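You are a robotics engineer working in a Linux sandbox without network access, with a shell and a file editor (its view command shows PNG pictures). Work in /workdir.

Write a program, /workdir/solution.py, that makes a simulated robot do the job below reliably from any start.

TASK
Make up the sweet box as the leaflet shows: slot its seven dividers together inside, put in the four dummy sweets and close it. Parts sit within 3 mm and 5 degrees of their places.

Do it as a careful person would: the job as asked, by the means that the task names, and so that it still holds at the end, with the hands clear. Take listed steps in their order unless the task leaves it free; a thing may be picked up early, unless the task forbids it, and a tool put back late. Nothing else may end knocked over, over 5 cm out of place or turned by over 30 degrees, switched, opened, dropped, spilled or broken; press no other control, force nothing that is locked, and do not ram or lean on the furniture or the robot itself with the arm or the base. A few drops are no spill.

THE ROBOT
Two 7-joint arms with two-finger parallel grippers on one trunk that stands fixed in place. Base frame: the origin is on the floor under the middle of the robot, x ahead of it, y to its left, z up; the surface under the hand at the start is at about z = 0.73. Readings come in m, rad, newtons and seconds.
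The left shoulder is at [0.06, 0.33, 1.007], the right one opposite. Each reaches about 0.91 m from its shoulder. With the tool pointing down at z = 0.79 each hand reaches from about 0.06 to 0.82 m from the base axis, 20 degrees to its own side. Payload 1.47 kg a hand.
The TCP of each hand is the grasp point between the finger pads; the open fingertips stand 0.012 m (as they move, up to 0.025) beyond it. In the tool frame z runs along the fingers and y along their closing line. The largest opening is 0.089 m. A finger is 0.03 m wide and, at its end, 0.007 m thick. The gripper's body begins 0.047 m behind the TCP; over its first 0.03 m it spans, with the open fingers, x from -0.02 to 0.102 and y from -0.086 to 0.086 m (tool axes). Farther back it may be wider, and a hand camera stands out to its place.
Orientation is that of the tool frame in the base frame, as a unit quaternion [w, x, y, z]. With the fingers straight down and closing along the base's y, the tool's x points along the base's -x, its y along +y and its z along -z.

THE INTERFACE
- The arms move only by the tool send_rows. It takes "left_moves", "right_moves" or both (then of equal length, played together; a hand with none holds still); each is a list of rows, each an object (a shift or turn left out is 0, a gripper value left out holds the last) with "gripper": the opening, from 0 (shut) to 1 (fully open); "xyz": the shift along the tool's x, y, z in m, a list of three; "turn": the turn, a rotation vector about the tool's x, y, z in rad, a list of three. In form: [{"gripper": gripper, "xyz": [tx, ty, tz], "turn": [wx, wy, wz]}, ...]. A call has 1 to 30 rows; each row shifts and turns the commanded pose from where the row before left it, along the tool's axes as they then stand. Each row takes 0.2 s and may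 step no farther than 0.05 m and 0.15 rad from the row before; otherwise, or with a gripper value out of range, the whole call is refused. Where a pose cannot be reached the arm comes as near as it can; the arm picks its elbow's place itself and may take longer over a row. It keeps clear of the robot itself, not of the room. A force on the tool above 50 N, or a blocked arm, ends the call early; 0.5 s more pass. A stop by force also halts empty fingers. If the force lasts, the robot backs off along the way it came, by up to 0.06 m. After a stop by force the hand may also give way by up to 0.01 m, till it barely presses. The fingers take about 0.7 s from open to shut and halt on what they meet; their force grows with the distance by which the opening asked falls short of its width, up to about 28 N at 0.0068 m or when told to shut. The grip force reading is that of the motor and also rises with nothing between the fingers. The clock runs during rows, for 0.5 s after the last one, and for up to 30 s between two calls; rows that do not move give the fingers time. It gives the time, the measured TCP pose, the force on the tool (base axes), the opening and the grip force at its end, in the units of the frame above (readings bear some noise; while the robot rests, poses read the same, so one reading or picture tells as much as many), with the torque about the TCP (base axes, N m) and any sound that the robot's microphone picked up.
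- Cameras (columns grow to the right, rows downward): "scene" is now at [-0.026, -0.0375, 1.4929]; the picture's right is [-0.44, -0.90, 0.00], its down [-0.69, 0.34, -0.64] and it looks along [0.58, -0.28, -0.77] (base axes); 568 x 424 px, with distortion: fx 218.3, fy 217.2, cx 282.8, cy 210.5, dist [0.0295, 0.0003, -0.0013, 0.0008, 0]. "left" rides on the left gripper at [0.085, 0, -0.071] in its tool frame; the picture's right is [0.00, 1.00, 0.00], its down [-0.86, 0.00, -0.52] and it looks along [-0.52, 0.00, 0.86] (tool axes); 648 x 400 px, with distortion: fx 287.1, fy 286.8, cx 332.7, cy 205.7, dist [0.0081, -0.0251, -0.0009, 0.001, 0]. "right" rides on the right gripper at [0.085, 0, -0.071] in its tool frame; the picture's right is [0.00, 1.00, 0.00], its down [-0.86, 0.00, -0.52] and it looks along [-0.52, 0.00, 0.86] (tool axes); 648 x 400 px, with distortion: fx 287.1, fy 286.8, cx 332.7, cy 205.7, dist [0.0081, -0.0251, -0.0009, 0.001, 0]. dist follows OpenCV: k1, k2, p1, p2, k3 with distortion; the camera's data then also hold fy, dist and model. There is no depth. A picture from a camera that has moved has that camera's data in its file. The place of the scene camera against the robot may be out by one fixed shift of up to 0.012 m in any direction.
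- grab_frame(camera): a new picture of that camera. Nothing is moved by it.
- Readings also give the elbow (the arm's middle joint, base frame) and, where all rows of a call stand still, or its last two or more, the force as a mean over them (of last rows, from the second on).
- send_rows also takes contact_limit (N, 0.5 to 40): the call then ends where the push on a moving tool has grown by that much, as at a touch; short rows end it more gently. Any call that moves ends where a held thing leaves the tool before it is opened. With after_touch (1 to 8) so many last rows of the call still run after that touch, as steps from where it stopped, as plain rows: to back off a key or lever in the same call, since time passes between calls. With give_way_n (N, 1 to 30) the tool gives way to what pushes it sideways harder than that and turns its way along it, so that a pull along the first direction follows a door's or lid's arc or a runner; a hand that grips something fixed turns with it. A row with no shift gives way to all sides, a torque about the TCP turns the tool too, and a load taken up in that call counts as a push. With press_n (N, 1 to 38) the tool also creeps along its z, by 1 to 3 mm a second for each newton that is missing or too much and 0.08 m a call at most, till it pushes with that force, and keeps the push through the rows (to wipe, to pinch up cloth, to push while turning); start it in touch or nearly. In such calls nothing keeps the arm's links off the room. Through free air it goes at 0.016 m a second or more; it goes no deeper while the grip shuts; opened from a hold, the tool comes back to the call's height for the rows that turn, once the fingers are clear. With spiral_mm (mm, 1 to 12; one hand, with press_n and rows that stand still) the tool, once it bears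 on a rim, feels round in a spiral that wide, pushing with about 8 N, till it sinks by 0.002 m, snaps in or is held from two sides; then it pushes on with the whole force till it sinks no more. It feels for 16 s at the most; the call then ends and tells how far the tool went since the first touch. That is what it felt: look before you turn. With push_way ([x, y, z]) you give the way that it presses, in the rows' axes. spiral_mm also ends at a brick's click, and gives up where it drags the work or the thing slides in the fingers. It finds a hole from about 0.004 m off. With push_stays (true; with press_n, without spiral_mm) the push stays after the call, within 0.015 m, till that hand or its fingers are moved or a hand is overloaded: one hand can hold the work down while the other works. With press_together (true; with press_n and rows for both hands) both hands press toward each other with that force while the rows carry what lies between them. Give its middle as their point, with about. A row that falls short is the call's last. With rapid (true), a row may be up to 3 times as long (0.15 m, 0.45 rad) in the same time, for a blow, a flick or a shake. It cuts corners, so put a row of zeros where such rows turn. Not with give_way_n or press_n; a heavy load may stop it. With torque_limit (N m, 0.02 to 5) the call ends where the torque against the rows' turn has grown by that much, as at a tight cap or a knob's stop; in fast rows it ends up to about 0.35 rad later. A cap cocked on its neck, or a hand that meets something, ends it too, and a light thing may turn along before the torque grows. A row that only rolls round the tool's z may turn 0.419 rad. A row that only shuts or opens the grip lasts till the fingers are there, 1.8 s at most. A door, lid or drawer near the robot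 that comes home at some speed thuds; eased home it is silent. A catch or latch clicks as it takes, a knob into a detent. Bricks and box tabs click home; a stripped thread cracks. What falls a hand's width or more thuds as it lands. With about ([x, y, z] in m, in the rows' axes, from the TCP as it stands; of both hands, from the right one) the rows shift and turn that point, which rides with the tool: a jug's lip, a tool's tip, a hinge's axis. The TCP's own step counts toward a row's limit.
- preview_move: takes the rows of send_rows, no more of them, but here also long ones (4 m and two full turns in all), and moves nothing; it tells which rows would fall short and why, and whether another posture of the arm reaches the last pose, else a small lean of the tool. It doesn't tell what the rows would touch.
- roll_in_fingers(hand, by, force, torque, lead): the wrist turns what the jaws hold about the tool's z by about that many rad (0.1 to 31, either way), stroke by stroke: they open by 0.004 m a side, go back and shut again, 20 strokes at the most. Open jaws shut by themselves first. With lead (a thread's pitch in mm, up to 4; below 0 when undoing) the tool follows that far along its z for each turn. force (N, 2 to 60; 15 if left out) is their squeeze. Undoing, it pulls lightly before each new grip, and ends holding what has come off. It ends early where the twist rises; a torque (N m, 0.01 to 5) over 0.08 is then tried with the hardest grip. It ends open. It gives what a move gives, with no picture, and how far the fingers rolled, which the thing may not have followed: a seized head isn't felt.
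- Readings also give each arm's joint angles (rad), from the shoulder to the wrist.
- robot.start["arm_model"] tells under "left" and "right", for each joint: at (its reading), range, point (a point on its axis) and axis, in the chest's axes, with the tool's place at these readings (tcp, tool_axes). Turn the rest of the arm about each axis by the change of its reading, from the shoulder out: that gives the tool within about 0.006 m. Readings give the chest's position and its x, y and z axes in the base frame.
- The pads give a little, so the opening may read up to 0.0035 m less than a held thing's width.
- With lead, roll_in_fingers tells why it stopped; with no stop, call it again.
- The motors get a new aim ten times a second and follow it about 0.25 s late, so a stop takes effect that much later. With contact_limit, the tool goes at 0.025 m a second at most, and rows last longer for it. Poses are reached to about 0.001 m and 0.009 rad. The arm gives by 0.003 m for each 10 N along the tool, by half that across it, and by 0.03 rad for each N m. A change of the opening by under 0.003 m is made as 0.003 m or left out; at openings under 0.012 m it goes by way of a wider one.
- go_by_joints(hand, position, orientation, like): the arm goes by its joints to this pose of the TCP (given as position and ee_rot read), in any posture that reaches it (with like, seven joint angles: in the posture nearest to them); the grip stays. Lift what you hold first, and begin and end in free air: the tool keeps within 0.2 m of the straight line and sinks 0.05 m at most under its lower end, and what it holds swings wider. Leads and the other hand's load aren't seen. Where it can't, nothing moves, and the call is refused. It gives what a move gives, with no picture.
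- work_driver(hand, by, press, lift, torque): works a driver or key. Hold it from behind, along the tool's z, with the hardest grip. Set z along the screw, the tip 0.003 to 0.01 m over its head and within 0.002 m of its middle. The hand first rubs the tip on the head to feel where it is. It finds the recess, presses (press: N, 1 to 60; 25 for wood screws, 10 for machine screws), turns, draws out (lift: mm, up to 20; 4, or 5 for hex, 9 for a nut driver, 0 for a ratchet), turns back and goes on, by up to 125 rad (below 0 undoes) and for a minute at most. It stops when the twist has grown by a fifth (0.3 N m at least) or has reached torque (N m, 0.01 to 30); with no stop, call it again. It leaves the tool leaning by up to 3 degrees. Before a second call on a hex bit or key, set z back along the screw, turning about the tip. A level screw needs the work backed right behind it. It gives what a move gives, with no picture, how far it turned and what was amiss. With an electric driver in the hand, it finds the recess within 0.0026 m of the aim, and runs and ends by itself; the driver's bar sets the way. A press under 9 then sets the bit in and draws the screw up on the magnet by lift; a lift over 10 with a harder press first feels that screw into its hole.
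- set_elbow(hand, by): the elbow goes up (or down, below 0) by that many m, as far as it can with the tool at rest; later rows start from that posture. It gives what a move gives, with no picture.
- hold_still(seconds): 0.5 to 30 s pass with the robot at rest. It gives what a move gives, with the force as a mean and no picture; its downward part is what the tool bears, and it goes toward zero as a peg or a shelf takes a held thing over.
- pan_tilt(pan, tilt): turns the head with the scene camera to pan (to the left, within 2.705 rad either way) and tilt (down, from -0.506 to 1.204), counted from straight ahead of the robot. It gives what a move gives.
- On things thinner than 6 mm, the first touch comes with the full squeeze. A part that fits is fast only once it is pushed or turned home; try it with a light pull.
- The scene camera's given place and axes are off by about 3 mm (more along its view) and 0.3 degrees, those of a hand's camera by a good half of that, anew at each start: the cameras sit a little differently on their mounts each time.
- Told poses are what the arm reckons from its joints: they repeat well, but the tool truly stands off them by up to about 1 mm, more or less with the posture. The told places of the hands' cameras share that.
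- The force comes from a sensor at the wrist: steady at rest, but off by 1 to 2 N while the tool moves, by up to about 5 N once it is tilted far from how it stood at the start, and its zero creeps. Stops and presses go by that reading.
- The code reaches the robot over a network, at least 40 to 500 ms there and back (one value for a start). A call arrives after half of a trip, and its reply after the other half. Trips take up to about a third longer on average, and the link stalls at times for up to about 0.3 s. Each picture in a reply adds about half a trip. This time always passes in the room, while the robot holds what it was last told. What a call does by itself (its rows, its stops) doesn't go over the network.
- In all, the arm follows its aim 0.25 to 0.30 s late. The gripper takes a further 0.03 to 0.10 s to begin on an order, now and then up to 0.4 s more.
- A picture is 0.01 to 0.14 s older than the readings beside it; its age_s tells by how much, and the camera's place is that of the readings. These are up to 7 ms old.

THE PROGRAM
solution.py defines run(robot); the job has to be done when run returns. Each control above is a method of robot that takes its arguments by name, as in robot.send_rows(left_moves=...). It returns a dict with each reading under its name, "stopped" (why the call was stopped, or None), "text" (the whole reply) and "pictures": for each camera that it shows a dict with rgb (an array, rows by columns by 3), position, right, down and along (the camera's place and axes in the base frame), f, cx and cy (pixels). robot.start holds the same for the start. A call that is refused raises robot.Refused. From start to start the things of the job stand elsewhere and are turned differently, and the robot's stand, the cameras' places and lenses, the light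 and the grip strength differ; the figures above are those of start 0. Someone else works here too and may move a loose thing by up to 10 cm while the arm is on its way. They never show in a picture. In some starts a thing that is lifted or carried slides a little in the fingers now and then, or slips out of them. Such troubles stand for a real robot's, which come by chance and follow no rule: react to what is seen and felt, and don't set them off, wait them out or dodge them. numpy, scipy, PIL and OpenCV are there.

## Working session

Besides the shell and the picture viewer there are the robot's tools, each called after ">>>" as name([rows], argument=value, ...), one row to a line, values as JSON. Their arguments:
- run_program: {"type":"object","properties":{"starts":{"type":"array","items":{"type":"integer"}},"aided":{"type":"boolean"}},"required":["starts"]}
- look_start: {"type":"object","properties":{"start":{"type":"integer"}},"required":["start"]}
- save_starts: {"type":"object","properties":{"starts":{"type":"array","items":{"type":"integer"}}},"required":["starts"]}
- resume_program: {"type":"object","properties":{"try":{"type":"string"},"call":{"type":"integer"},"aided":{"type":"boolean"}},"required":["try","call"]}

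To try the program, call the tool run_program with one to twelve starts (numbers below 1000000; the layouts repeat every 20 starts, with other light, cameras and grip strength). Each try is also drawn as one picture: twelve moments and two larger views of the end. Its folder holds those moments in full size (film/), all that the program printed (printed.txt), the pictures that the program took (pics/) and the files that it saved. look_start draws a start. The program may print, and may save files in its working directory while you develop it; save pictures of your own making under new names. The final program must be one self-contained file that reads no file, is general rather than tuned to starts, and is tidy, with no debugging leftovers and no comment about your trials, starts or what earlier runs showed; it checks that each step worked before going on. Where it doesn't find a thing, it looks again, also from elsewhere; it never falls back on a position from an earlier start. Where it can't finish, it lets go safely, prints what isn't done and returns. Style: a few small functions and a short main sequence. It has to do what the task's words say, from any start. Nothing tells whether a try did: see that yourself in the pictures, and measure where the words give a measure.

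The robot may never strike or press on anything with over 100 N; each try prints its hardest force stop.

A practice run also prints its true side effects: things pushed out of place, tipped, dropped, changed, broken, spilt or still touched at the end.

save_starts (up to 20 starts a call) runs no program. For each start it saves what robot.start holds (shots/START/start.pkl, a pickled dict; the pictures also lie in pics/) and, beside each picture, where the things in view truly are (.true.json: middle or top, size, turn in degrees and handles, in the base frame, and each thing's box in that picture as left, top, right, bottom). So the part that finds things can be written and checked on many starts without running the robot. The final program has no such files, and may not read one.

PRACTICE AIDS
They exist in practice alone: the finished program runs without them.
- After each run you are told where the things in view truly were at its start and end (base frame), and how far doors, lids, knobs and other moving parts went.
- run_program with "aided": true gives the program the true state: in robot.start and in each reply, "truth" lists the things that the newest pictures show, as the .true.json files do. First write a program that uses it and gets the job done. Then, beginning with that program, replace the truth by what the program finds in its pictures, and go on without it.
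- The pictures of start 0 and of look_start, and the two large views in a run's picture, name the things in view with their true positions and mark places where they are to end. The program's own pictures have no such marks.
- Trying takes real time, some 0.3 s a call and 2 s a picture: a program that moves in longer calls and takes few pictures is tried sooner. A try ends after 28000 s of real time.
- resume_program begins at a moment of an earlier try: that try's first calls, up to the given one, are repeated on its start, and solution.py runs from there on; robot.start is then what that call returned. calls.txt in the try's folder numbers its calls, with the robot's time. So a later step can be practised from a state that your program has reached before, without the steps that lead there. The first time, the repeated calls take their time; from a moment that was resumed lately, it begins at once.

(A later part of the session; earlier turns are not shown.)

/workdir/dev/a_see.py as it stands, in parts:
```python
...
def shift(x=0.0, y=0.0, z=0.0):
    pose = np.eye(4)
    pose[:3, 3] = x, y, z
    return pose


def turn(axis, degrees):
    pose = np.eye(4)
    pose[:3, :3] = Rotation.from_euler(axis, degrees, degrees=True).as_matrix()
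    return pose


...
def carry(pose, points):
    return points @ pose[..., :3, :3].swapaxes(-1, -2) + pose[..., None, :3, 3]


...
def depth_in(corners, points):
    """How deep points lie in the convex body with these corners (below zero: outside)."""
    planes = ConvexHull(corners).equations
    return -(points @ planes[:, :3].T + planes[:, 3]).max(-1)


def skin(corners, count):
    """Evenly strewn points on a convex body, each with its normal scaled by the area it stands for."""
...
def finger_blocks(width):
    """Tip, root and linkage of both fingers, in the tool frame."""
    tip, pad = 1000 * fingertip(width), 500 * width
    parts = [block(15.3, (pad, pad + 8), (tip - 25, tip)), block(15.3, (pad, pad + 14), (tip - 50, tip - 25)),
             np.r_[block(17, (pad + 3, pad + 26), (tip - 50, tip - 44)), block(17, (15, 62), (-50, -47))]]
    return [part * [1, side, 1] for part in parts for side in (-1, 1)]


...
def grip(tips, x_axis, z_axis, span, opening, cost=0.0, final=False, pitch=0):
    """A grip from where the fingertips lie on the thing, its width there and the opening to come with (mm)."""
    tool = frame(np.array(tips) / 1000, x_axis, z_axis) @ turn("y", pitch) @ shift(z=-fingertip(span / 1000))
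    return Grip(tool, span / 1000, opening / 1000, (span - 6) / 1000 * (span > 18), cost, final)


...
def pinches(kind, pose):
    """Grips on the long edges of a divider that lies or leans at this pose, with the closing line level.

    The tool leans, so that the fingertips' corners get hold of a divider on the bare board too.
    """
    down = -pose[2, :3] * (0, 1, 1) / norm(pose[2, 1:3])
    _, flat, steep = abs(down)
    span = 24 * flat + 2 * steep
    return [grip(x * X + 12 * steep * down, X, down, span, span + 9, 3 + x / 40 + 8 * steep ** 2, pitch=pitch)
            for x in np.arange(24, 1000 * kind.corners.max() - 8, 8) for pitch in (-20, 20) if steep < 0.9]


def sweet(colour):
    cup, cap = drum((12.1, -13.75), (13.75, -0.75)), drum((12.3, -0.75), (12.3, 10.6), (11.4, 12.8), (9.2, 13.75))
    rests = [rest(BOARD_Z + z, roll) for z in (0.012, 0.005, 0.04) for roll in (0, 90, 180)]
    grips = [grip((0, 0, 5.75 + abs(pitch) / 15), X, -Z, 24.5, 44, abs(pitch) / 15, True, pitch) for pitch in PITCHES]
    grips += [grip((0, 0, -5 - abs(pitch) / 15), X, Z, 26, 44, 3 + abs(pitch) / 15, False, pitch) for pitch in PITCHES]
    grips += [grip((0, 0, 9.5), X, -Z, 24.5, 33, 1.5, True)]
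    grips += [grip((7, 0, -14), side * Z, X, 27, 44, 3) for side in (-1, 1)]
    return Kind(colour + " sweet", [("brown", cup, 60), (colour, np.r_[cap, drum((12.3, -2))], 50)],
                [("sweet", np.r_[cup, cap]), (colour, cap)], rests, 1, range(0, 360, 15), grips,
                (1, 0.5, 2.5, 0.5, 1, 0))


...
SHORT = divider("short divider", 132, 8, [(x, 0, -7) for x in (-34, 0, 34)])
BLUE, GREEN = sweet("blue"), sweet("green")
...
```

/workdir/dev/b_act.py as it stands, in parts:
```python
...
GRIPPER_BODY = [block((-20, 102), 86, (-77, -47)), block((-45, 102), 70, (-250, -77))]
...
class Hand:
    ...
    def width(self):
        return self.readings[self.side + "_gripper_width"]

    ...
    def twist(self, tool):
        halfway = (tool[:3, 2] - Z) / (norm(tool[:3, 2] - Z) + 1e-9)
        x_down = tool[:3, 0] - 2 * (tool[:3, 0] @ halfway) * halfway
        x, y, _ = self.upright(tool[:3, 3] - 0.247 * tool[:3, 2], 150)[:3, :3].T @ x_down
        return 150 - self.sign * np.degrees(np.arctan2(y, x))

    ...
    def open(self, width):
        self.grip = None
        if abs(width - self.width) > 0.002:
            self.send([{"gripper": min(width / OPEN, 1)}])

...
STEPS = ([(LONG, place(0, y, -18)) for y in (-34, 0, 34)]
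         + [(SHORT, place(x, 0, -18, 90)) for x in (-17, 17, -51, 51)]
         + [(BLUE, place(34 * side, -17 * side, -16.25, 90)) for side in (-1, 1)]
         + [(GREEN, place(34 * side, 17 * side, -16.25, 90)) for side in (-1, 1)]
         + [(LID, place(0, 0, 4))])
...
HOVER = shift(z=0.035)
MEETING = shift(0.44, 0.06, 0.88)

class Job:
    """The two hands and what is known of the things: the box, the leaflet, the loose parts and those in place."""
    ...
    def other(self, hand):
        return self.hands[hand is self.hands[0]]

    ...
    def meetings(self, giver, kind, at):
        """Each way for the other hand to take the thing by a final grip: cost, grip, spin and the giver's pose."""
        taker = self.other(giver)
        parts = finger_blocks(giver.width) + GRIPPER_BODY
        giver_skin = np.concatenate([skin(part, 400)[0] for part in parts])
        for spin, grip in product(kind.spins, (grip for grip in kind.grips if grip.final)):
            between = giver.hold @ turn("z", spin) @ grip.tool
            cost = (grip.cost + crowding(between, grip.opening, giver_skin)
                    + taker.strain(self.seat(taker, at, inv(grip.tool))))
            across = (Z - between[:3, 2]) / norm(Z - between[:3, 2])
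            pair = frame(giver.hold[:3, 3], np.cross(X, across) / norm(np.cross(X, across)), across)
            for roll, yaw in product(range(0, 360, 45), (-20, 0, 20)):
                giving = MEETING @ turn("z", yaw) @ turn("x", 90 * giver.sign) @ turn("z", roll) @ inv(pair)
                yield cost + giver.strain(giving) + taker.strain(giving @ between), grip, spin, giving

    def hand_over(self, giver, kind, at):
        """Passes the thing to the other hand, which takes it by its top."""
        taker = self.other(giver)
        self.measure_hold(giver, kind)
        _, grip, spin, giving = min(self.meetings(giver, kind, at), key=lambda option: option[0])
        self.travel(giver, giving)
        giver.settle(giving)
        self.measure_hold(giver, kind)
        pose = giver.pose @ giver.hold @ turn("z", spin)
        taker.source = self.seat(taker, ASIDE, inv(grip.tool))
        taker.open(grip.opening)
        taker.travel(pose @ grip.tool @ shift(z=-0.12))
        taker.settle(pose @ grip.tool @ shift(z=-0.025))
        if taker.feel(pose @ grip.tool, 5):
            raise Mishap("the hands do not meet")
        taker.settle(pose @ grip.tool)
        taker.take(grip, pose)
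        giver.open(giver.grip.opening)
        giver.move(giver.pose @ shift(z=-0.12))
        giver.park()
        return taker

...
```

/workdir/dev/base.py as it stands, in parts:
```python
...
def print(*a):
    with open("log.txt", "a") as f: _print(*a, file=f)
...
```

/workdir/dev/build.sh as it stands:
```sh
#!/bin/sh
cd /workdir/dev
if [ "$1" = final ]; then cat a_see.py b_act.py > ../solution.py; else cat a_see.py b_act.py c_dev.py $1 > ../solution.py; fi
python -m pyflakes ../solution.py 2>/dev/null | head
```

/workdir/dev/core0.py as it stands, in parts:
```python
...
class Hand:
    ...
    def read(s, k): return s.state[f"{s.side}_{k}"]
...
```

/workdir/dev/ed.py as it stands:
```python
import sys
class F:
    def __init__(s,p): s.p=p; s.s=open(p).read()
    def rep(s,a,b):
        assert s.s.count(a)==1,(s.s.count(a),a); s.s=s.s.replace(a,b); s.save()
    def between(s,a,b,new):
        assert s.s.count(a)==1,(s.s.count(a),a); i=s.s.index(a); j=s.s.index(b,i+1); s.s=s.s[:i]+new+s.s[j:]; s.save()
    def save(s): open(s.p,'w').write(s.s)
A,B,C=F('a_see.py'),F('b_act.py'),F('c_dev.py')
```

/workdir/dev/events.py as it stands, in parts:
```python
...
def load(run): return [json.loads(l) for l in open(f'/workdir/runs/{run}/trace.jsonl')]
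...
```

```bash
cd /workdir/dev; cat > t20.py <<'E'
import json,numpy as np
exec(open('a_see.py').read()); exec(open('b_act.py').read())
np.set_printoptions(suppress=True,precision=1,linewidth=160)
for roll in (90,70,50,30,110,130,150):
  pose=turn('x',roll)
  out=[]
  for g in pinches(SHORT,pose):
    parts=finger_blocks(g.span)+GRIPPER_BODY
    sk=np.concatenate([skin(p,400)[0] for p in parts])
    res=[]
    for x in (22,36):
        t=grip((x,0,4),X,-Z,2,20)
        b=inv(g.tool)@turn('z',180)@t.tool
        pts=carry(inv(b),sk)
        res.append(max(depth_in(p,pts).max() for p in finger_blocks(t.opening)+GRIPPER_BODY)*1e3)
    out.append(f"{g.tool[0,3]*1e3:.0f}/{'in' if g.tool[0,2]>0 else 'out'}:{res[0]:.0f},{res[1]:.0f}")
  print(roll,' '.join(out))
E
python t20.py
```

```text
90 33/out:-17,-27 15/in:11,3 41/out:-25,-30 23/in:5,-0 49/out:-27,-38 31/in:3,-3 57/out:-32,-45 39/in:-2,-5 65/out:-40,-47 47/in:-4,-5
70 33/out:-8,-14 15/in:14,12 41/out:-12,-20 23/in:14,12 49/out:-16,-24 31/in:12,12 57/out:-20,-32 39/in:12,12 65/out:-26,-40 47/in:12,12
50 33/out:2,-8 15/in:24,24 41/out:-2,-16 23/in:24,24 49/out:-10,-24 31/in:24,24 57/out:-18,-32 39/in:24,24 65/out:-26,-40 47/in:24,20
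30 33/out:6,-8 15/in:55,57 41/out:-2,-16 23/in:57,57 49/out:-10,-24 31/in:57,57 57/out:-18,-32 39/in:57,55 65/out:-26,-40 47/in:57,50
110 33/out:-17,-30 15/in:-6,-15 41/out:-25,-37 23/in:-12,-17 49/out:-32,-45 31/in:-16,-17 57/out:-39,-53 39/in:-17,-23 65/out:-47,-56 47/in:-19,-24
130 33/out:-17,-31 15/in:-6,-13 41/out:-25,-37 23/in:-11,-19 49/out:-33,-45 31/in:-15,-24 57/out:-39,-53 39/in:-21,-30 65/out:-47,-60 47/in:-26,-36
150 33/out:-17,-31 15/in:-6,-15 41/out:-25,-38 23/in:-11,-21 49/out:-33,-45 31/in:-16,-25 57/out:-39,-53 39/in:-21,-30 65/out:-47,-61 47/in:-27,-35
```

```bash
cd /workdir/dev
python - <<'E'
from ed import *
A.between("    return [grip(x * X + 12 * steep * down","\n\ndef sweet(colour)","""    return [grip(x * X + (12 * steep + depth) * down, X, down, span, span + 9, cost + x / 40 + 8 * steep ** 2, False, pitch)
            for x in np.arange(32, 1000 * kind.corners.max() - 17, 8) for pitch, depth, cost in ((-20, 0, 3), (0, 4, 5))
            if steep < 0.9]
""")
B.between("            for roll, yaw in product(range(0, 360, 45)","\n    def hand_over","""            for roll, tilt, yaw in product(range(0, 360, 45), (90, 110, 135), (-20, 0, 20)):
                giving = MEETING @ turn("z", yaw) @ turn("x", tilt * giver.sign) @ turn("z", roll) @ inv(pair)
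                strain = giver.strain(giving) + taker.strain(giving @ between)
                yield cost + strain + 6 * abs(giving[2, 1]), grip, spin, giving
""")
B.rep("MEETING = shift(0.44, 0.06, 0.88)","MEETING = shift(0.44, 0.06, 0.9)")
E
cat > t21.py <<'E'
import json,numpy as np,time
exec(open('a_see.py').read()); exec(open('b_act.py').read())
np.set_printoptions(suppress=True,precision=2,linewidth=160)
class R: start={}
job=Job(R); job.box=shift(.365,-.105,.772)@turn('z',90)
for kind,at,gs in ((SHORT,STEPS[3][1],[(r,pinches(SHORT,turn('x',r))[k]) for r in (90,-90,60,120) for k in (0,1)]+[(0,SHORT.grips[2])]),(BLUE,STEPS[7][1],[(0,g) for g in BLUE.grips if not g.final])):
  for r,g in gs:
    for h in job.hands:
        h.readings[h.side+'_gripper_width']=g.span; h.hold=inv(g.tool); t=time.time()
        c,gr,spin,giving=min(job.meetings(h,kind,at),key=lambda o:o[0]); tk=giving@h.hold@turn('z',spin)@gr.tool; o=job.other(h)
        print(kind.name,r,h.side,'%.1f'%c,kind.grips.index(gr),'G z',giving[:3,2],'y',giving[2,1].round(2),'tw %.0f'%h.twist(giving),'T z',tk[:3,2],'x',tk[:3,0],'tw %.0f s %.1f'%(o.twist(tk),o.strain(tk)),'%.1fs'%(time.time()-t))
E
python t21.py
```

```text
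short divider 90 left 3.6 0 G z [-0.  0. -1.] y 0.0 tw 194 T z [ 0.34  0.94 -0.  ] x [-0.88  0.32 -0.34] tw 25 s 2.1 0.1s
short divider 90 right 3.3 0 G z [ 0. -0. -1.] y 0.0 tw 69 T z [-0.34 -0.94 -0.  ] x [ 0.88 -0.32 -0.34] tw 181 s 2.7 0.1s
short divider 90 left 4.0 1 G z [-0.  0. -1.] y 0.0 tw 194 T z [ 0.34  0.94 -0.  ] x [-0.94  0.34  0.  ] tw 48 s 2.0 0.1s
short divider 90 right 3.6 1 G z [ 0. -0. -1.] y 0.0 tw 69 T z [-0.34 -0.94 -0.  ] x [ 0.94 -0.34  0.  ] tw 162 s 2.4 0.1s
short divider -90 left 3.6 0 G z [-0. -0. -1.] y -0.0 tw 59 T z [-0.34  0.94 -0.  ] x [ 0.88  0.32 -0.34] tw 195 s 2.9 0.1s
short divider -90 right 4.3 0 G z [ 0.  0. -1.] y -0.0 tw 204 T z [ 0.34 -0.94 -0.  ] x [-0.88 -0.32 -0.34] tw 2 s 2.5 0.1s
short divider -90 left 3.7 1 G z [-0. -0. -1.] y -0.0 tw 59 T z [-0.34  0.94 -0.  ] x [ 0.94  0.34 -0.  ] tw 176 s 2.6 0.1s
short divider -90 right 4.4 1 G z [ 0.  0. -1.] y -0.0 tw 204 T z [ 0.34 -0.94 -0.  ] x [-0.94 -0.34 -0.  ] tw 24 s 2.2 0.1s
short divider 60 left 3.4 1 G z [-0.6  -0.06 -0.8 ] y -0.03 tw 212 T z [-0.27  0.85 -0.45] x [-0.95 -0.14  0.29] tw 21 s 0.7 0.1s
short divider 60 right 2.7 1 G z [ 0.6   0.06 -0.8 ] y -0.03 tw 54 T z [ 0.27 -0.85 -0.45] x [0.95 0.14 0.29] tw 184 s 1.3 0.1s
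short divider 60 left 26.7 0 G z [ 0.49 -0.45 -0.75] y 0.04 tw 172 T z [ 0.81  0.43 -0.4 ] x [-0.58  0.47 -0.66] tw 75 s 0.8 0.1s
short divider 60 right 26.2 0 G z [-0.61  0.26 -0.75] y 0.04 tw 52 T z [-0.61 -0.68 -0.4 ] x [-0.71  0.24  0.66] tw 13 s 0.9 0.1s
short divider 120 left 4.8 0 G z [ 0.17 -0.39 -0.9 ] y 0.05 tw 149 T z [0.59 0.75 0.31] x [-0.38  0.59 -0.71] tw 30 s 3.5 0.1s
short divider 120 right 4.4 0 G z [-0.51  0.86 -0.09] y -0.05 tw 79 T z [-0.51 -0.86 -0.09] x [ 0.17 -0.2   0.96] tw 78 s 1.7 0.1s
short divider 120 left 5.4 1 G z [ 0.17 -0.98  0.  ] y 0.0 tw 102 T z [ 0.77  0.64 -0.  ] x [-0. -0. -1.] tw 12 s 2.2 0.1s
short divider 120 right 5.4 1 G z [0.77 0.64 0.  ] y 0.0 tw 11 T z [ 0.17 -0.98 -0.  ] x [-0. -0.  1.] tw 100 s 2.1 0.1s
short divider 0 left 4.1 0 G z [ 0. -1.  0.] y 0.0 tw 89 T z [ 0.  1. -0.] x [0. 0. 1.] tw 107 s 2.1 0.1s
short divider 0 right 4.1 0 G z [0. 1. 0.] y 0.0 tw 107 T z [ 0. -1. -0.] x [-0. -0.  1.] tw 89 s 2.0 0.1s
blue sweet 0 left 4.1 0 G z [-0.34 -0.94  0.  ] y 0.0 tw 71 T z [ 0.34  0.94 -0.  ] x [-0.91  0.33  0.26] tw 59 s 2.0 2.1s
blue sweet 0 right 4.1 0 G z [-0.34  0.94  0.  ] y 0.0 tw 85 T z [ 0.34 -0.94 -0.  ] x [-0.81 -0.3   0.5 ] tw 52 s 2.0 2.1s
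blue sweet 0 left 3.1 0 G z [-0.34 -0.93 -0.13] y 0.0 tw 71 T z [ 0.34  0.93 -0.13] x [-0.94  0.34  0.  ] tw 45 s 1.5 2.2s
blue sweet 0 right 3.1 0 G z [ 0.    0.99 -0.13] y 0.0 tw 107 T z [ 0.   -0.99 -0.13] x [-0.5  -0.11  0.86] tw 59 s 1.5 2.2s
blue sweet 0 left 5.2 0 G z [-0.34 -0.93  0.13] y 0.0 tw 71 T z [0.34 0.93 0.13] x [-0.94  0.34  0.  ] tw 45 s 2.6 2.1s
blue sweet 0 right 5.1 1 G z [-0.  1.  0.] y 0.0 tw 106 T z [-0. -1. -0.] x [-0. -0.  1.] tw 89 s 2.0 2.1s
blue sweet 0 left 2.3 0 G z [-0.33 -0.91 -0.26] y 0.0 tw 72 T z [ 0.33  0.91 -0.26] x [-0.94  0.34  0.  ] tw 46 s 1.1 2.1s
blue sweet 0 right 2.3 0 G z [ 0.    0.97 -0.26] y 0.0 tw 108 T z [ 0.   -0.97 -0.26] x [-0.71 -0.18  0.68] tw 45 s 1.1 2.1s
blue sweet 0 left 4.8 0 G z [-0.33 -0.91 -0.26] y -0.0 tw 252 T z [ 0.33  0.91 -0.26] x [-0.94  0.34  0.  ] tw 46 s 1.1 2.1s
blue sweet 0 right 5.4 0 G z [-0.33  0.91 -0.26] y 0.0 tw 266 T z [ 0.33 -0.91 -0.26] x [-0.77 -0.42  0.48] tw 54 s 1.2 2.0s
blue sweet 0 left 3.3 0 G z [-0.24 -0.66 -0.71] y -0.0 tw 261 T z [ 0.24  0.66 -0.71] x [-0.94  0.34  0.  ] tw 53 s 0.2 2.2s
blue sweet 0 right 3.9 0 G z [-0.24  0.66 -0.71] y 0.0 tw 275 T z [ 0.24 -0.66 -0.71] x [-0.85 -0.5   0.18] tw 50 s 0.2 2.0s
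blue sweet 0 left 1.6 0 G z [-0.24 -0.66 -0.71] y 0.0 tw 81 T z [ 0.24  0.66 -0.71] x [-0.68 -0.4  -0.61] tw -7 s 1.4 2.1s
blue sweet 0 right 1.8 2 G z [ 0.    0.79 -0.61] y 0.0 tw 114 T z [ 0.   -0.79 -0.61] x [-0.   -0.61  0.79] tw 98 s 0.4 2.2s
```

```bash
cd /workdir/dev; python - <<'E'
from ed import *
A.between("    return [grip(x * X + (12 * steep + depth)","\n\ndef sweet(colour)","""    return [grip(x * X + 12 * steep * down, X, down, span, span + 9, 3 + x / 40 + 8 * steep ** 2, pitch=-20)
            for x in np.arange(32, 1000 * kind.corners.max() - 17, 8) if steep < 0.9]
""")
A.rep("    The tool leans, so that the fingertips' corners get hold of a divider on the bare board too.","    The tool leans outward: the fingertips' corners reach down to the board, and the other hand has room.")
B.rep("product(range(0, 360, 45), (90, 110, 135), (-20, 0, 20))","product(range(0, 360, 45), (90, 135), (-20, 0, 20))")
B.rep("cost + strain + 6 * abs(giving[2, 1]), grip","cost + strain + 8 * by_edges * abs(giving[2, 1]), grip")
B.rep("""        giver_skin = np.concatenate([skin(part, 400)[0] for part in parts])
""","""        giver_skin = np.concatenate([skin(part, 400)[0] for part in parts])
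        by_edges = abs(giver.hold[1, 2]) > 0.99
""")
B.rep('''        """Each way for the other hand to take the thing by a final grip: cost, grip, spin and the giver's pose."""
''','''        """Each way for the other hand to take the thing by a final grip: cost, grip, spin and the giver's pose.

        Fingers that hold a flat divider by its edges keep their closing line level.
        """
''')
E
sed -i 's/for r in (90,-90,60,120) for k in (0,1)/for r in (90,-90,60,-60,30,120,-150) for k in (0,)/' t21.py; python t21.py; echo 'def run(robot): drop_run(robot, 4, 7, 0, 0)' > d1.py; cat d_drop.py d1.py > d.py; ./build.sh d.py
```

```text
short divider 90 left 3.6 0 G z [-0.  0. -1.] y 0.0 tw 194 T z [ 0.34  0.94 -0.  ] x [-0.88  0.32 -0.34] tw 25 s 2.1 0.0s
short divider 90 right 3.3 0 G z [ 0. -0. -1.] y 0.0 tw 69 T z [-0.34 -0.94 -0.  ] x [ 0.88 -0.32 -0.34] tw 181 s 2.7 0.0s
short divider -90 left 3.6 0 G z [-0. -0. -1.] y -0.0 tw 59 T z [-0.34  0.94 -0.  ] x [ 0.88  0.32 -0.34] tw 195 s 2.9 0.0s
short divider -90 right 4.3 0 G z [ 0.  0. -1.] y -0.0 tw 204 T z [ 0.34 -0.94 -0.  ] x [-0.88 -0.32 -0.34] tw 2 s 2.5 0.0s
short divider 60 left 2.0 1 G z [-0.09 -0.51 -0.85] y 0.52 tw 187 T z [ 0.26  0.45 -0.85] x [-0.96 -0.01 -0.29] tw 38 s 0.1 0.0s
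short divider 60 right 2.2 1 G z [ 0.09  0.51 -0.85] y 0.52 tw 49 T z [-0.26 -0.45 -0.85] x [ 0.96  0.01 -0.29] tw 201 s 1.1 0.0s
short divider -60 left 2.5 1 G z [ 0.09 -0.51 -0.85] y -0.52 tw 33 T z [-0.26  0.45 -0.85] x [ 0.96 -0.01 -0.29] tw 214 s 1.3 0.0s
short divider -60 right 2.3 1 G z [-0.09  0.51 -0.85] y -0.52 tw 200 T z [ 0.26 -0.45 -0.85] x [-0.96  0.01 -0.29] tw 22 s 0.1 0.0s
short divider 30 left 3.5 1 G z [ 0.05 -0.34 -0.94] y 0.35 tw 212 T z [ 0.26  0.23 -0.94] x [-0.91 -0.27 -0.32] tw 31 s 0.0 0.0s
short divider 30 right 3.7 1 G z [-0.05  0.34 -0.94] y 0.35 tw 30 T z [-0.26 -0.23 -0.94] x [ 0.91  0.27 -0.32] tw 221 s 1.5 0.1s
short divider 120 left 2.1 0 G z [-0.37 -0.78 -0.51] y 0.86 tw 162 T z [ 0.21  0.83 -0.51] x [-0.97  0.14 -0.17] tw 29 s 0.5 0.0s
short divider 120 right 1.8 0 G z [ 0.09  0.86 -0.51] y 0.86 tw 31 T z [ 0.09 -0.86 -0.51] x [-0.96 -0.2   0.17] tw 23 s 0.5 0.0s
short divider -150 left 2.7 0 G z [-0.08 -0.95 -0.29] y -0.65 tw 44 T z [-0.08  0.95 -0.29] x [-0.63  0.18  0.76] tw 65 s 1.0 0.0s
short divider -150 right 3.2 0 G z [ 0.08  0.95 -0.29] y -0.65 tw 157 T z [ 0.08 -0.95 -0.29] x [ 0.63 -0.18  0.76] tw 134 s 1.2 0.0s
short divider 0 left 4.0 0 G z [ 0. -1.  0.] y -0.71 tw 44 T z [ 0.  1. -0.] x [-0.71  0.    0.71] tw 62 s 2.0 0.0s
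short divider 0 right 4.0 0 G z [0. 1. 0.] y 0.71 tw 62 T z [ 0. -1. -0.] x [-0.71 -0.    0.71] tw 44 s 2.0 0.0s
blue sweet 0 left 4.0 0 G z [ 0. -1.  0.] y -0.71 tw 44 T z [ 0.  1. -0.] x [-0.87  0.    0.5 ] tw 46 s 2.0 1.6s
blue sweet 0 right 4.0 0 G z [0. 1. 0.] y 0.71 tw 62 T z [ 0. -1. -0.] x [-0.5  -0.    0.87] tw 59 s 2.0 1.7s
blue sweet 0 left 3.1 0 G z [-0.34 -0.93 -0.13] y 0.0 tw 71 T z [ 0.34  0.93 -0.13] x [-0.94  0.34  0.  ] tw 45 s 1.5 1.5s
blue sweet 0 right 3.1 0 G z [ 0.    0.99 -0.13] y 0.0 tw 107 T z [ 0.   -0.99 -0.13] x [-0.5  -0.11  0.86] tw 59 s 1.5 1.6s
blue sweet 0 left 4.2 0 G z [ 0.22 -0.98  0.  ] y -1.0 tw 12 T z [-0.46  0.89 -0.  ] x [-0.44 -0.23  0.87] tw 48 s 2.0 1.6s
blue sweet 0 right 4.0 0 G z [0.22 0.98 0.  ] y 1.0 tw 33 T z [-0.46 -0.89 -0.  ] x [-0.23  0.12  0.97] tw 50 s 2.0 1.5s
blue sweet 0 left 2.3 0 G z [-0.33 -0.91 -0.26] y 0.0 tw 72 T z [ 0.33  0.91 -0.26] x [-0.94  0.34  0.  ] tw 46 s 1.1 1.6s
blue sweet 0 right 2.3 0 G z [ 0.    0.97 -0.26] y 0.0 tw 108 T z [ 0.   -0.97 -0.26] x [-0.71 -0.18  0.68] tw 45 s 1.1 1.6s
blue sweet 0 left 4.1 0 G z [-0.16 -0.97 -0.18] y 0.71 tw 215 T z [ 0.5   0.85 -0.18] x [-0.85  0.45 -0.27] tw 48 s 1.4 1.6s
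blue sweet 0 right 4.0 1 G z [ 0.09  0.99 -0.14] y 0.99 tw 24 T z [-0.56 -0.82 -0.14] x [-0.14 -0.07  0.99] tw 56 s 1.5 1.6s
blue sweet 0 left 3.1 0 G z [ 0.23 -0.84 -0.5 ] y 0.71 tw 238 T z [ 0.71  0.49 -0.5 ] x [-0.66  0.24 -0.71] tw 55 s 0.5 1.6s
blue sweet 0 right 3.7 0 G z [-0.42  0.31 -0.85] y 0.5 tw -5 T z [-0.76 -0.63  0.15] x [0.12 0.09 0.99] tw 49 s 2.6 1.5s
blue sweet 0 left 1.6 0 G z [-0.24 -0.66 -0.71] y 0.0 tw 81 T z [ 0.24  0.66 -0.71] x [-0.68 -0.4  -0.61] tw -7 s 1.4 1.5s
blue sweet 0 right 1.8 2 G z [ 0.    0.79 -0.61] y 0.0 tw 114 T z [ 0.   -0.79 -0.61] x [-0.   -0.61  0.79] tw 98 s 0.4 1.5s
```

>>> resume_program(try="021_start10", call=569, aided=true)

```text
start 10: the program ran to its end; ended at 1131 s after 260 calls; force stops 0; side effects: none; picture: runs/031_start10/film.png
truly, at the start (base frame, m): long divider middle [0.328, 0.13, 0.751], turned -90.0 degrees; long divider middle [0.436, 0.13, 0.751], turned -90.0 degrees; long divider middle [0.508, 0.13, 0.751], turned -90.0 degrees; short divider middle [0.292, 0.13, 0.751], turned -90.0 degrees; short divider middle [0.364, 0.13, 0.751], turned -90.0 degrees; short divider middle [0.4, 0.13, 0.751], turned -90.0 degrees; short divider middle [0.472, 0.13, 0.751], turned -90.0 degrees; green dummy sweet middle [0.654, 0.126, 0.744], turned -179.0 degrees; blue dummy sweet middle [0.525, -0.218, 0.753], turned 85.0 degrees; green dummy sweet middle [0.525, -0.063, 0.753], turned -112.0 degrees; blue dummy sweet middle [0.538, -0.01, 0.753], turned 116.0 degrees; window lid middle [0.326, -0.379, 0.758], turned 79.0 degrees; sweet box middle [0.365, -0.105, 0.755], turned -90.0 degrees; divider board middle [0.4, -0.105, 0.739], turned -90.0 degrees; sweet box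 leaflet middle [0.7, -0.168, 0.863], turned -99.0 degrees
truly, at the end (base frame, m): long divider middle [0.335, -0.092, 0.754], turned -84.0 degrees; long divider middle [0.368, -0.088, 0.754], turned -84.0 degrees; long divider middle [0.402, -0.084, 0.754], turned -84.0 degrees; short divider middle [0.37, -0.105, 0.754], turned -174.0 degrees; short divider middle [0.363, -0.037, 0.754], turned -174.0 degrees; short divider middle [0.366, -0.071, 0.754], turned 6.0 degrees; short divider middle [0.374, -0.138, 0.754], turned -174.0 degrees; green dummy sweet middle [0.654, 0.126, 0.744], turned -179.0 degrees; blue dummy sweet middle [0.524, -0.218, 0.753], turned 85.0 degrees; green dummy sweet middle [0.524, -0.063, 0.753], turned -112.0 degrees; blue dummy sweet middle [0.537, -0.01, 0.753], turned 116.0 degrees; window lid middle [0.326, -0.379, 0.758], turned 79.0 degrees; sweet box middle [0.368, -0.088, 0.755], turned -84.0 degrees; divider board middle [0.399, -0.105, 0.739], turned -90.0 degrees
```

```bash
cd /workdir/dev; python summ.py 031; grep -v 'fit survey\|fit sight' ../runs/031_start10/log.txt | grep -E 'choose|feel|take|measure_hold|MISHAP|jump' | cut -c1-190
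```

```text
031_start10  | S:R 9 p0 | S:RH {113   ! left hand out of reach, approached as far as the arm can row 2} 7 p-1 | S:R {163 REFUSED go_by_joints it found no way there; nothing moved} | S:RH 8 p-1 END 260
3   jump left [0.33 0.45 1.  ]
4   jump right [ 0.33 -0.45  1.  ]
15   jump left [0.33  0.451 1.   ]
23 take_stock short divider
26   jump right [ 0.33 -0.45  1.  ]
50   choose ('right', array([0.399, 0.131, 0.751]), array([90.5,  0. ,  0. ]), 'grip', 1, 'crowd 0.0', 'twist 144 strain 0.27')
54   jump left [0.33 0.45 1.  ]
60   feel False left [ 0.4  0.1 -0.1] z 0.7794 F [-0.2, -0.7, -0.1] M [0.11, -0.03, 0.0]
62   take 0.002 22.4 F [-0.1, -0.8, 0.2]
67    fit measure_hold short divider q0.83 [ 0.3664 -0.0701  0.7907] [-173.5    0.2   -0.4] d [-0.8  0.1  0. ] [-0. -0.  0.] err [ 0.4 -0.1 -0.3] T yaw 6.0 tilt 1
78   feel True left [ 0.8 -0.3 12.4] z 0.7913 F [-0.1, -0.7, -0.2] M [0.11, -0.02, 0.0]
83   feel True left [-0.3 -0.5  4.2] z 0.7899 F [-0.1, -0.8, 0.7] M [0.12, 0.01, 0.01]
89   choose ('right', array([0.435, 0.065, 0.753]), array([114. ,  -7.8, -73.5]), 'grip', 'pinch [ 0.041 -0.019  0.006] 0.0236', 'crowd 0.0', 'twist 121 strain 0.13')
96   feel False left [ 0.7 -0.2 -1.4] z 0.7769 F [-0.2, -0.4, 0.0] M [0.06, -0.02, 0.0]
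98   take 0.024 17.8 F [-0.3, -0.5, 0.0]
101    fit measure_hold short divider q0.69 [0.4345 0.0665 0.8176] [112.1  -7.  -90.5] d [-0.3  2.7 -0.6] [-16.9   0.6   0.9] err [-1.5  2.5  1.6] T yaw -68.0 tilt 92
111    fit measure_hold short divider q0.83 [0.4373 0.0597 0.898 ] [ 19.5 -18.1 -92. ] d [-2.6  0.8  0.1] [-1.9  0.   0.8] err [ 0.3 -0.3  1. ] T yaw -160.0 tilt 92
114   jump left [0.39  0.2   0.893]
122   feel False left [ 0.1  0.5 -0.3] z 0.8976 F [0.4, -0.2, 0.0] M [0.06, -0.08, 0.02]
130   take 0.002 22.8 F [1.4, 0.2, 0.0]
134   jump right [ 0.33 -0.45  1.  ]
138    fit measure_hold short divider q0.71 [ 0.3713 -0.1388  0.7884] [-173.6    0.3    0.2] d [ 1.5 -0.2 -0. ] [-0.  -0.  -0.1] err [-0.7  0.2  1.4] T yaw -173.0 tilt 0
149   feel True left [ 0.3 -0.4  9.8] z 0.7902 F [-0.4, 0.9, 0.7] M [-0.1, -0.07, 0.0]
154   feel True left [-0.5  0.2  3.1] z 0.7899 F [-0.1, 1.1, 0.4] M [-0.09, -0.04, -0.01]
160   choose ('right', array([0.356, 0.036, 0.741]), array([15.8, -0.1, 90.9]), 'grip', 'pinch [ 0.041  0.023 -0.   ] 0.0240', 'crowd 1.9', 'twist 208 strain 1.18')
167   jump left [0.33 0.45 1.  ]
168 take_stock short divider
192   choose ('right', array([0.357, 0.036, 0.741]), array([15.7,  0.1, 90.9]), 'grip', 'pinch [ 0.041  0.023 -0.   ] 0.0240', 'crowd 2.0', 'twist 208 strain 1.18')
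195   jump left [0.33 0.45 1.  ]
201   feel True left [-0.3 -0.2  3.7] z 0.7669 F [0.0, -0.7, 0.1] M [0.03, 0.02, -0.03]
203   take 0.024 17.3 F [0.1, -0.2, -0.3]
206    fit measure_hold short divider q0.90 [0.3562 0.0343 0.8172] [16.3  0.2 90.3] d [ 0.2 -0.   0.4] [-0.4  0.2 -0.2] err [-0.8 -0.7  0.2] T yaw -164.0 tilt 90
214    fit measure_hold short divider q0.95 [0.4402 0.0597 0.8981] [160.2 -19.6  90. ] d [-1.3 -1.  -0.1] [-0.2  0.1 -0.3] err [ 0.2 -0.3 -1.9] T yaw -20.0 tilt 90
224   feel False left [ 0.1  0.2 -0.1] z 0.8979 F [0.3, 0.6, 0.0] M [0.07, -0.1, 0.09]
228   take 0.002 22.5 F [1.1, 0.7, 0.8]
233   jump right [ 0.33 -0.45  1.  ]
237    fit measure_hold short divider q0.73 [ 0.3621 -0.0362  0.7898] [-173.8    0.     0.1] d [-0.3 -0.2  0. ] [ 0.  -0.  -0.1] err [ 0.1  0.8 -1.2] T yaw -174.0 tilt 0
245   feel True left [ 0.   0.3 10.5] z 0.7904 F [-0.4, 0.2, 0.4] M [-0.09, -0.09, 0.0]
250   feel True left [0.5 0.8 3.3] z 0.7899 F [-0.3, 0.7, 0.2] M [-0.11, -0.07, 0.0]
260   jump left [0.33 0.45 1.  ]
```

View /workdir/runs/031_start10/film.png

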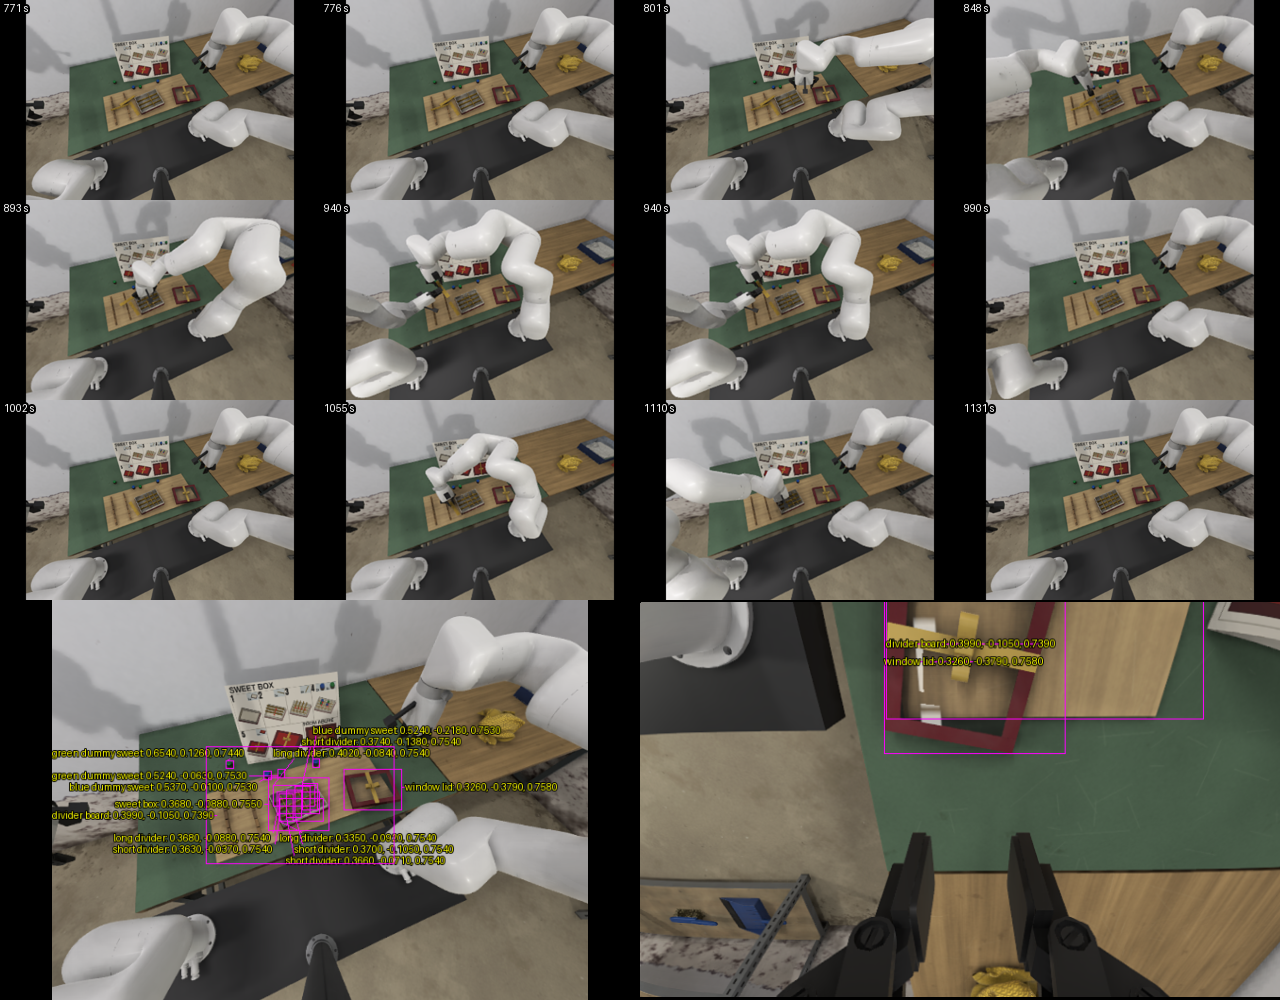

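```bash
cd /workdir/dev; cat > tj.py <<'E'
import json,sys,glob,numpy as np
from scipy.spatial.transform import Rotation as R
np.set_printoptions(suppress=True,precision=2,linewidth=200)
run,h,a,b=sys.argv[1],sys.argv[2],int(sys.argv[3]),int(sys.argv[4])
last=None
for l in open(glob.glob(f'/workdir/runs/{run}*')[0]+'/trace.jsonl'):
    e=json.loads(l); r=e['r']
    if a<=e['n']<=b and h+'_position' in r:
        q=np.array(r[h+'_joint angles'])
        if last is not None and abs(q-last).max()<.05: continue
        last=q; M=R.from_quat(np.roll(r[h+'_ee_rot'],-1)).as_matrix()
        print(e['n'],e['call'][:4],np.array(r[h+'_position']),'z',M[:,2],'x',M[:,0],'q',q,'el',np.array(r[h+'_elbow']),[str(v)[:70] for k,v in r.items() if 'reach' in k or 'clear' in k])
E
python tj.py 031 left 105 250; python - <<'E'
import pickle
s=pickle.load(open('/workdir/shots/0/start.pkl','rb'))
print(s['arm_model']['left'])
E
```

```text
105 send [0.33 0.45 1.  ] z [-0. -0. -1.] x [ 0. -1. -0.] q [ 0.28 -0.75 -0.54  2.48 -0.37  1.35 -1.62] el [-0.09  0.4   1.25] []
113 send [0.39 0.21 0.9 ] z [ 0.34 -0.94 -0.05] x [-0.9  -0.31 -0.3 ] q [ 0.78 -2.   -2.22  2.82 -1.06  0.75 -3.06] el [-0.09  0.54  0.86] ["row 25 (row 25: the arm would meet the robot's body; short by 0.007 m "]
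114 go_b [0.39 0.2  0.89] z [ 0.32 -0.95  0.03] x [-0.9  -0.31 -0.31] q [-0.31  0.23 -0.09  2.73  1.51  1.64  1.45] el [0.17 0.37 1.28] []
116 send [0.42 0.11 0.9 ] z [ 0.32 -0.95  0.03] x [-0.9  -0.32 -0.31] q [-0.14  0.23  0.09  2.7   1.85  1.52  1.46] el [0.18 0.34 1.28] []
122 send [0.43 0.09 0.9 ] z [ 0.32 -0.95  0.04] x [-0.89 -0.32 -0.32] q [-0.09  0.24  0.14  2.67  1.93  1.5   1.45] el [0.18 0.33 1.28] []
135 send [ 0.37 -0.14  0.85] z [-0.01 -0.   -1.  ] x [-0.99 -0.12  0.01] q [ 0.73  1.28  1.09  0.66  2.13 -1.53  1.43] el [0.24 0.1  1.07] []
136 send [ 0.37 -0.14  0.82] z [ 0. -0. -1.] x [-0.99 -0.11  0.  ] q [ 0.68  1.28  1.07  0.8   2.12 -1.44  1.48] el [0.25 0.11 1.07] []
154 send [ 0.37 -0.14  0.79] z [ 0.   -0.01 -1.  ] x [-0.99 -0.11  0.  ] q [ 0.67  1.31  1.06  0.84  2.12 -1.39  1.5 ] el [0.26 0.11 1.06] []
155 send [ 0.37 -0.14  0.83] z [ 0. -0. -1.] x [-0.99 -0.11  0.  ] q [ 0.69  1.27  1.08  0.77  2.13 -1.46  1.46] el [0.25 0.11 1.07] []
157 send [ 0.37 -0.14  0.84] z [-0.  0. -1.] x [-0.99 -0.11  0.  ] q [ 0.72  1.27  1.09  0.69  2.13 -1.51  1.43] el [0.24 0.1  1.07] []
161 send [0.33 0.45 1.  ] z [ 0. -0. -1.] x [ 0. -1.  0.] q [-1.93  0.59  1.98  2.11  2.59 -1.33  1.84] el [0.05 0.48 1.26] []
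164 send [0.33 0.45 1.05] z [ 0. -0. -1.] x [ 0. -1.  0.] q [-1.91  0.58  2.02  1.97  2.62 -1.47  1.82] el [0.06 0.48 1.26] []
165 send [0.33 0.45 1.  ] z [-0.01  0.   -1.  ] x [-0. -1. -0.] q [-1.91  0.58  1.96  2.1   2.59 -1.34  1.83] el [0.06 0.48 1.26] []
167 go_b [0.33 0.45 1.  ] z [-0. -0. -1.] x [ 0. -1.  0.] q [ 0.27 -0.75 -0.53  2.49 -0.36  1.35 -1.62] el [-0.09  0.4   1.25] []
169 send [0.31 0.42 0.95] z [-0.  0. -1.] x [-0.55 -0.83  0.  ] q [ 0.38 -0.87 -0.62  2.66 -0.48  1.28 -2.06] el [-0.11  0.43  1.23] []
173 send [0.34 0.42 0.95] z [ 0.  0. -1.] x [ 0.16 -0.99  0.  ] q [ 0.25 -0.71 -0.49  2.63 -0.34  1.18 -1.41] el [-0.08  0.39  1.26] []
177 send [0.36 0.45 0.95] z [-0. -0. -1.] x [ 1.   -0.02 -0.  ] q [-0.05 -0.51 -0.29  2.54 -0.16  1.09 -0.26] el [-0.04  0.34  1.29] []
181 send [0.37 0.14 0.95] z [ 0.    0.01 -1.  ] x [-0.97 -0.25 -0.01] q [ 0.89 -0.34 -0.31  2.42 -0.13  1.05 -2.23] el [0.04 0.38 1.3 ] []
185 send [0.39 0.12 0.95] z [ 0. -0. -1.] x [-0.32 -0.95 -0.  ] q [ 0.76 -0.24 -0.18  2.34 -0.05  1.04 -1.29] el [0.05 0.35 1.3 ] []
189 send [0.42 0.13 0.95] z [-0.  0. -1.] x [ 0.69 -0.72 -0.  ] q [ 0.62 -0.15 -0.11  2.26 -0.02  1.04 -0.28] el [0.07 0.33 1.3 ] []
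193 send [0.33 0.45 1.  ] z [ 0.01 -0.   -1.  ] x [ 0. -1.  0.] q [ 0.43 -0.83 -0.64  2.48 -0.46  1.4  -1.52] el [-0.1   0.44  1.24] []
195 go_b [0.33 0.45 1.  ] z [-0.  0. -1.] x [-0.01 -1.    0.  ] q [ 0.27 -0.75 -0.54  2.48 -0.36  1.35 -1.63] el [-0.09  0.4   1.25] []
216 send [0.49 0.2  0.9 ] z [-0.34 -0.94 -0.  ] x [ 0.88 -0.32 -0.34] q [ 0.06  0.74 -0.36  1.8   1.21  2.07 -0.75] el [0.29 0.34 1.19] []
218 send [0.46 0.11 0.9 ] z [-0.34 -0.94 -0.  ] x [ 0.89 -0.32 -0.33] q [ 0.19  0.61 -0.28  2.01  1.31  1.9  -0.77] el [0.27 0.3  1.22] []
234 send [ 0.36 -0.04  0.85] z [ 0. -0. -1.] x [-0.99 -0.11 -0.  ] q [ 0.86  0.18  0.02  2.2  -0.01  0.76 -2.15] el [0.13 0.25 1.29] []
235 send [ 0.36 -0.04  0.82] z [ 0. -0. -1.] x [-0.99 -0.11 -0.  ] q [ 0.93  0.24 -0.04  2.21  0.02  0.69 -2.16] el [0.13 0.24 1.28] []
245 send [ 0.36 -0.04  0.79] z [ 0. -0. -1.] x [-0.99 -0.11 -0.  ] q [ 0.92  0.3  -0.03  2.23  0.02  0.61 -2.16] el [0.14 0.22 1.27] []
247 send [ 0.36 -0.04  0.82] z [ 0.  0. -1.] x [-0.99 -0.11 -0.  ] q [ 0.92  0.24 -0.03  2.21  0.01  0.69 -2.15] el [0.14 0.23 1.28] []
250 send [ 0.36 -0.04  0.79] z [-0. -0. -1.] x [-0.99 -0.11  0.  ] q [ 0.9   0.3  -0.02  2.22  0.02  0.61 -2.17] el [0.15 0.22 1.27] []
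{'at': [0.69813, -0.22026, -0.23475, 2.06979, -0.05219, 1.28509, -2.65779], 'range': [[-3.05433, 3.05433], [-2.02458, 2.05949], [-3.05433, 3.05433], [-0.05236, 3.15905], [-3.05433, 3.05433], [-1.65806, 3.10669], [-3.05433, 3.05433]], 'point': [[0.06, 0.33, 0.0], [0.06, 0.33, 0.0], [0.011, 0.3711, 0.2859], [0.057, 0.3485, 0.2971], [0.3691, 0.1891, 0.2754], [0.3691, 0.1891, 0.2754], [0.4365, 0.1536, 0.1785]], 'axis': [[0.0, 0.0, -1.0], [0.6427, 0.7661, 0.0], [0.1674, -0.1404, -0.9758], [0.4513, 0.8909, -0.0508], [-0.8498, 0.4464, 0.2803], [0.4649, 0.8854, -0.0008], [-0.001, 0.0014, 1.0]], 'slides': [False, False, False, False, False, False, False], 'tcp': [0.4367, 0.1534, 0.0287], 'tool_axes': [[-1.0, -0.0003, -0.001], [-0.0003, 1.0, -0.0014], [0.001, -0.0014, -1.0]]}
```

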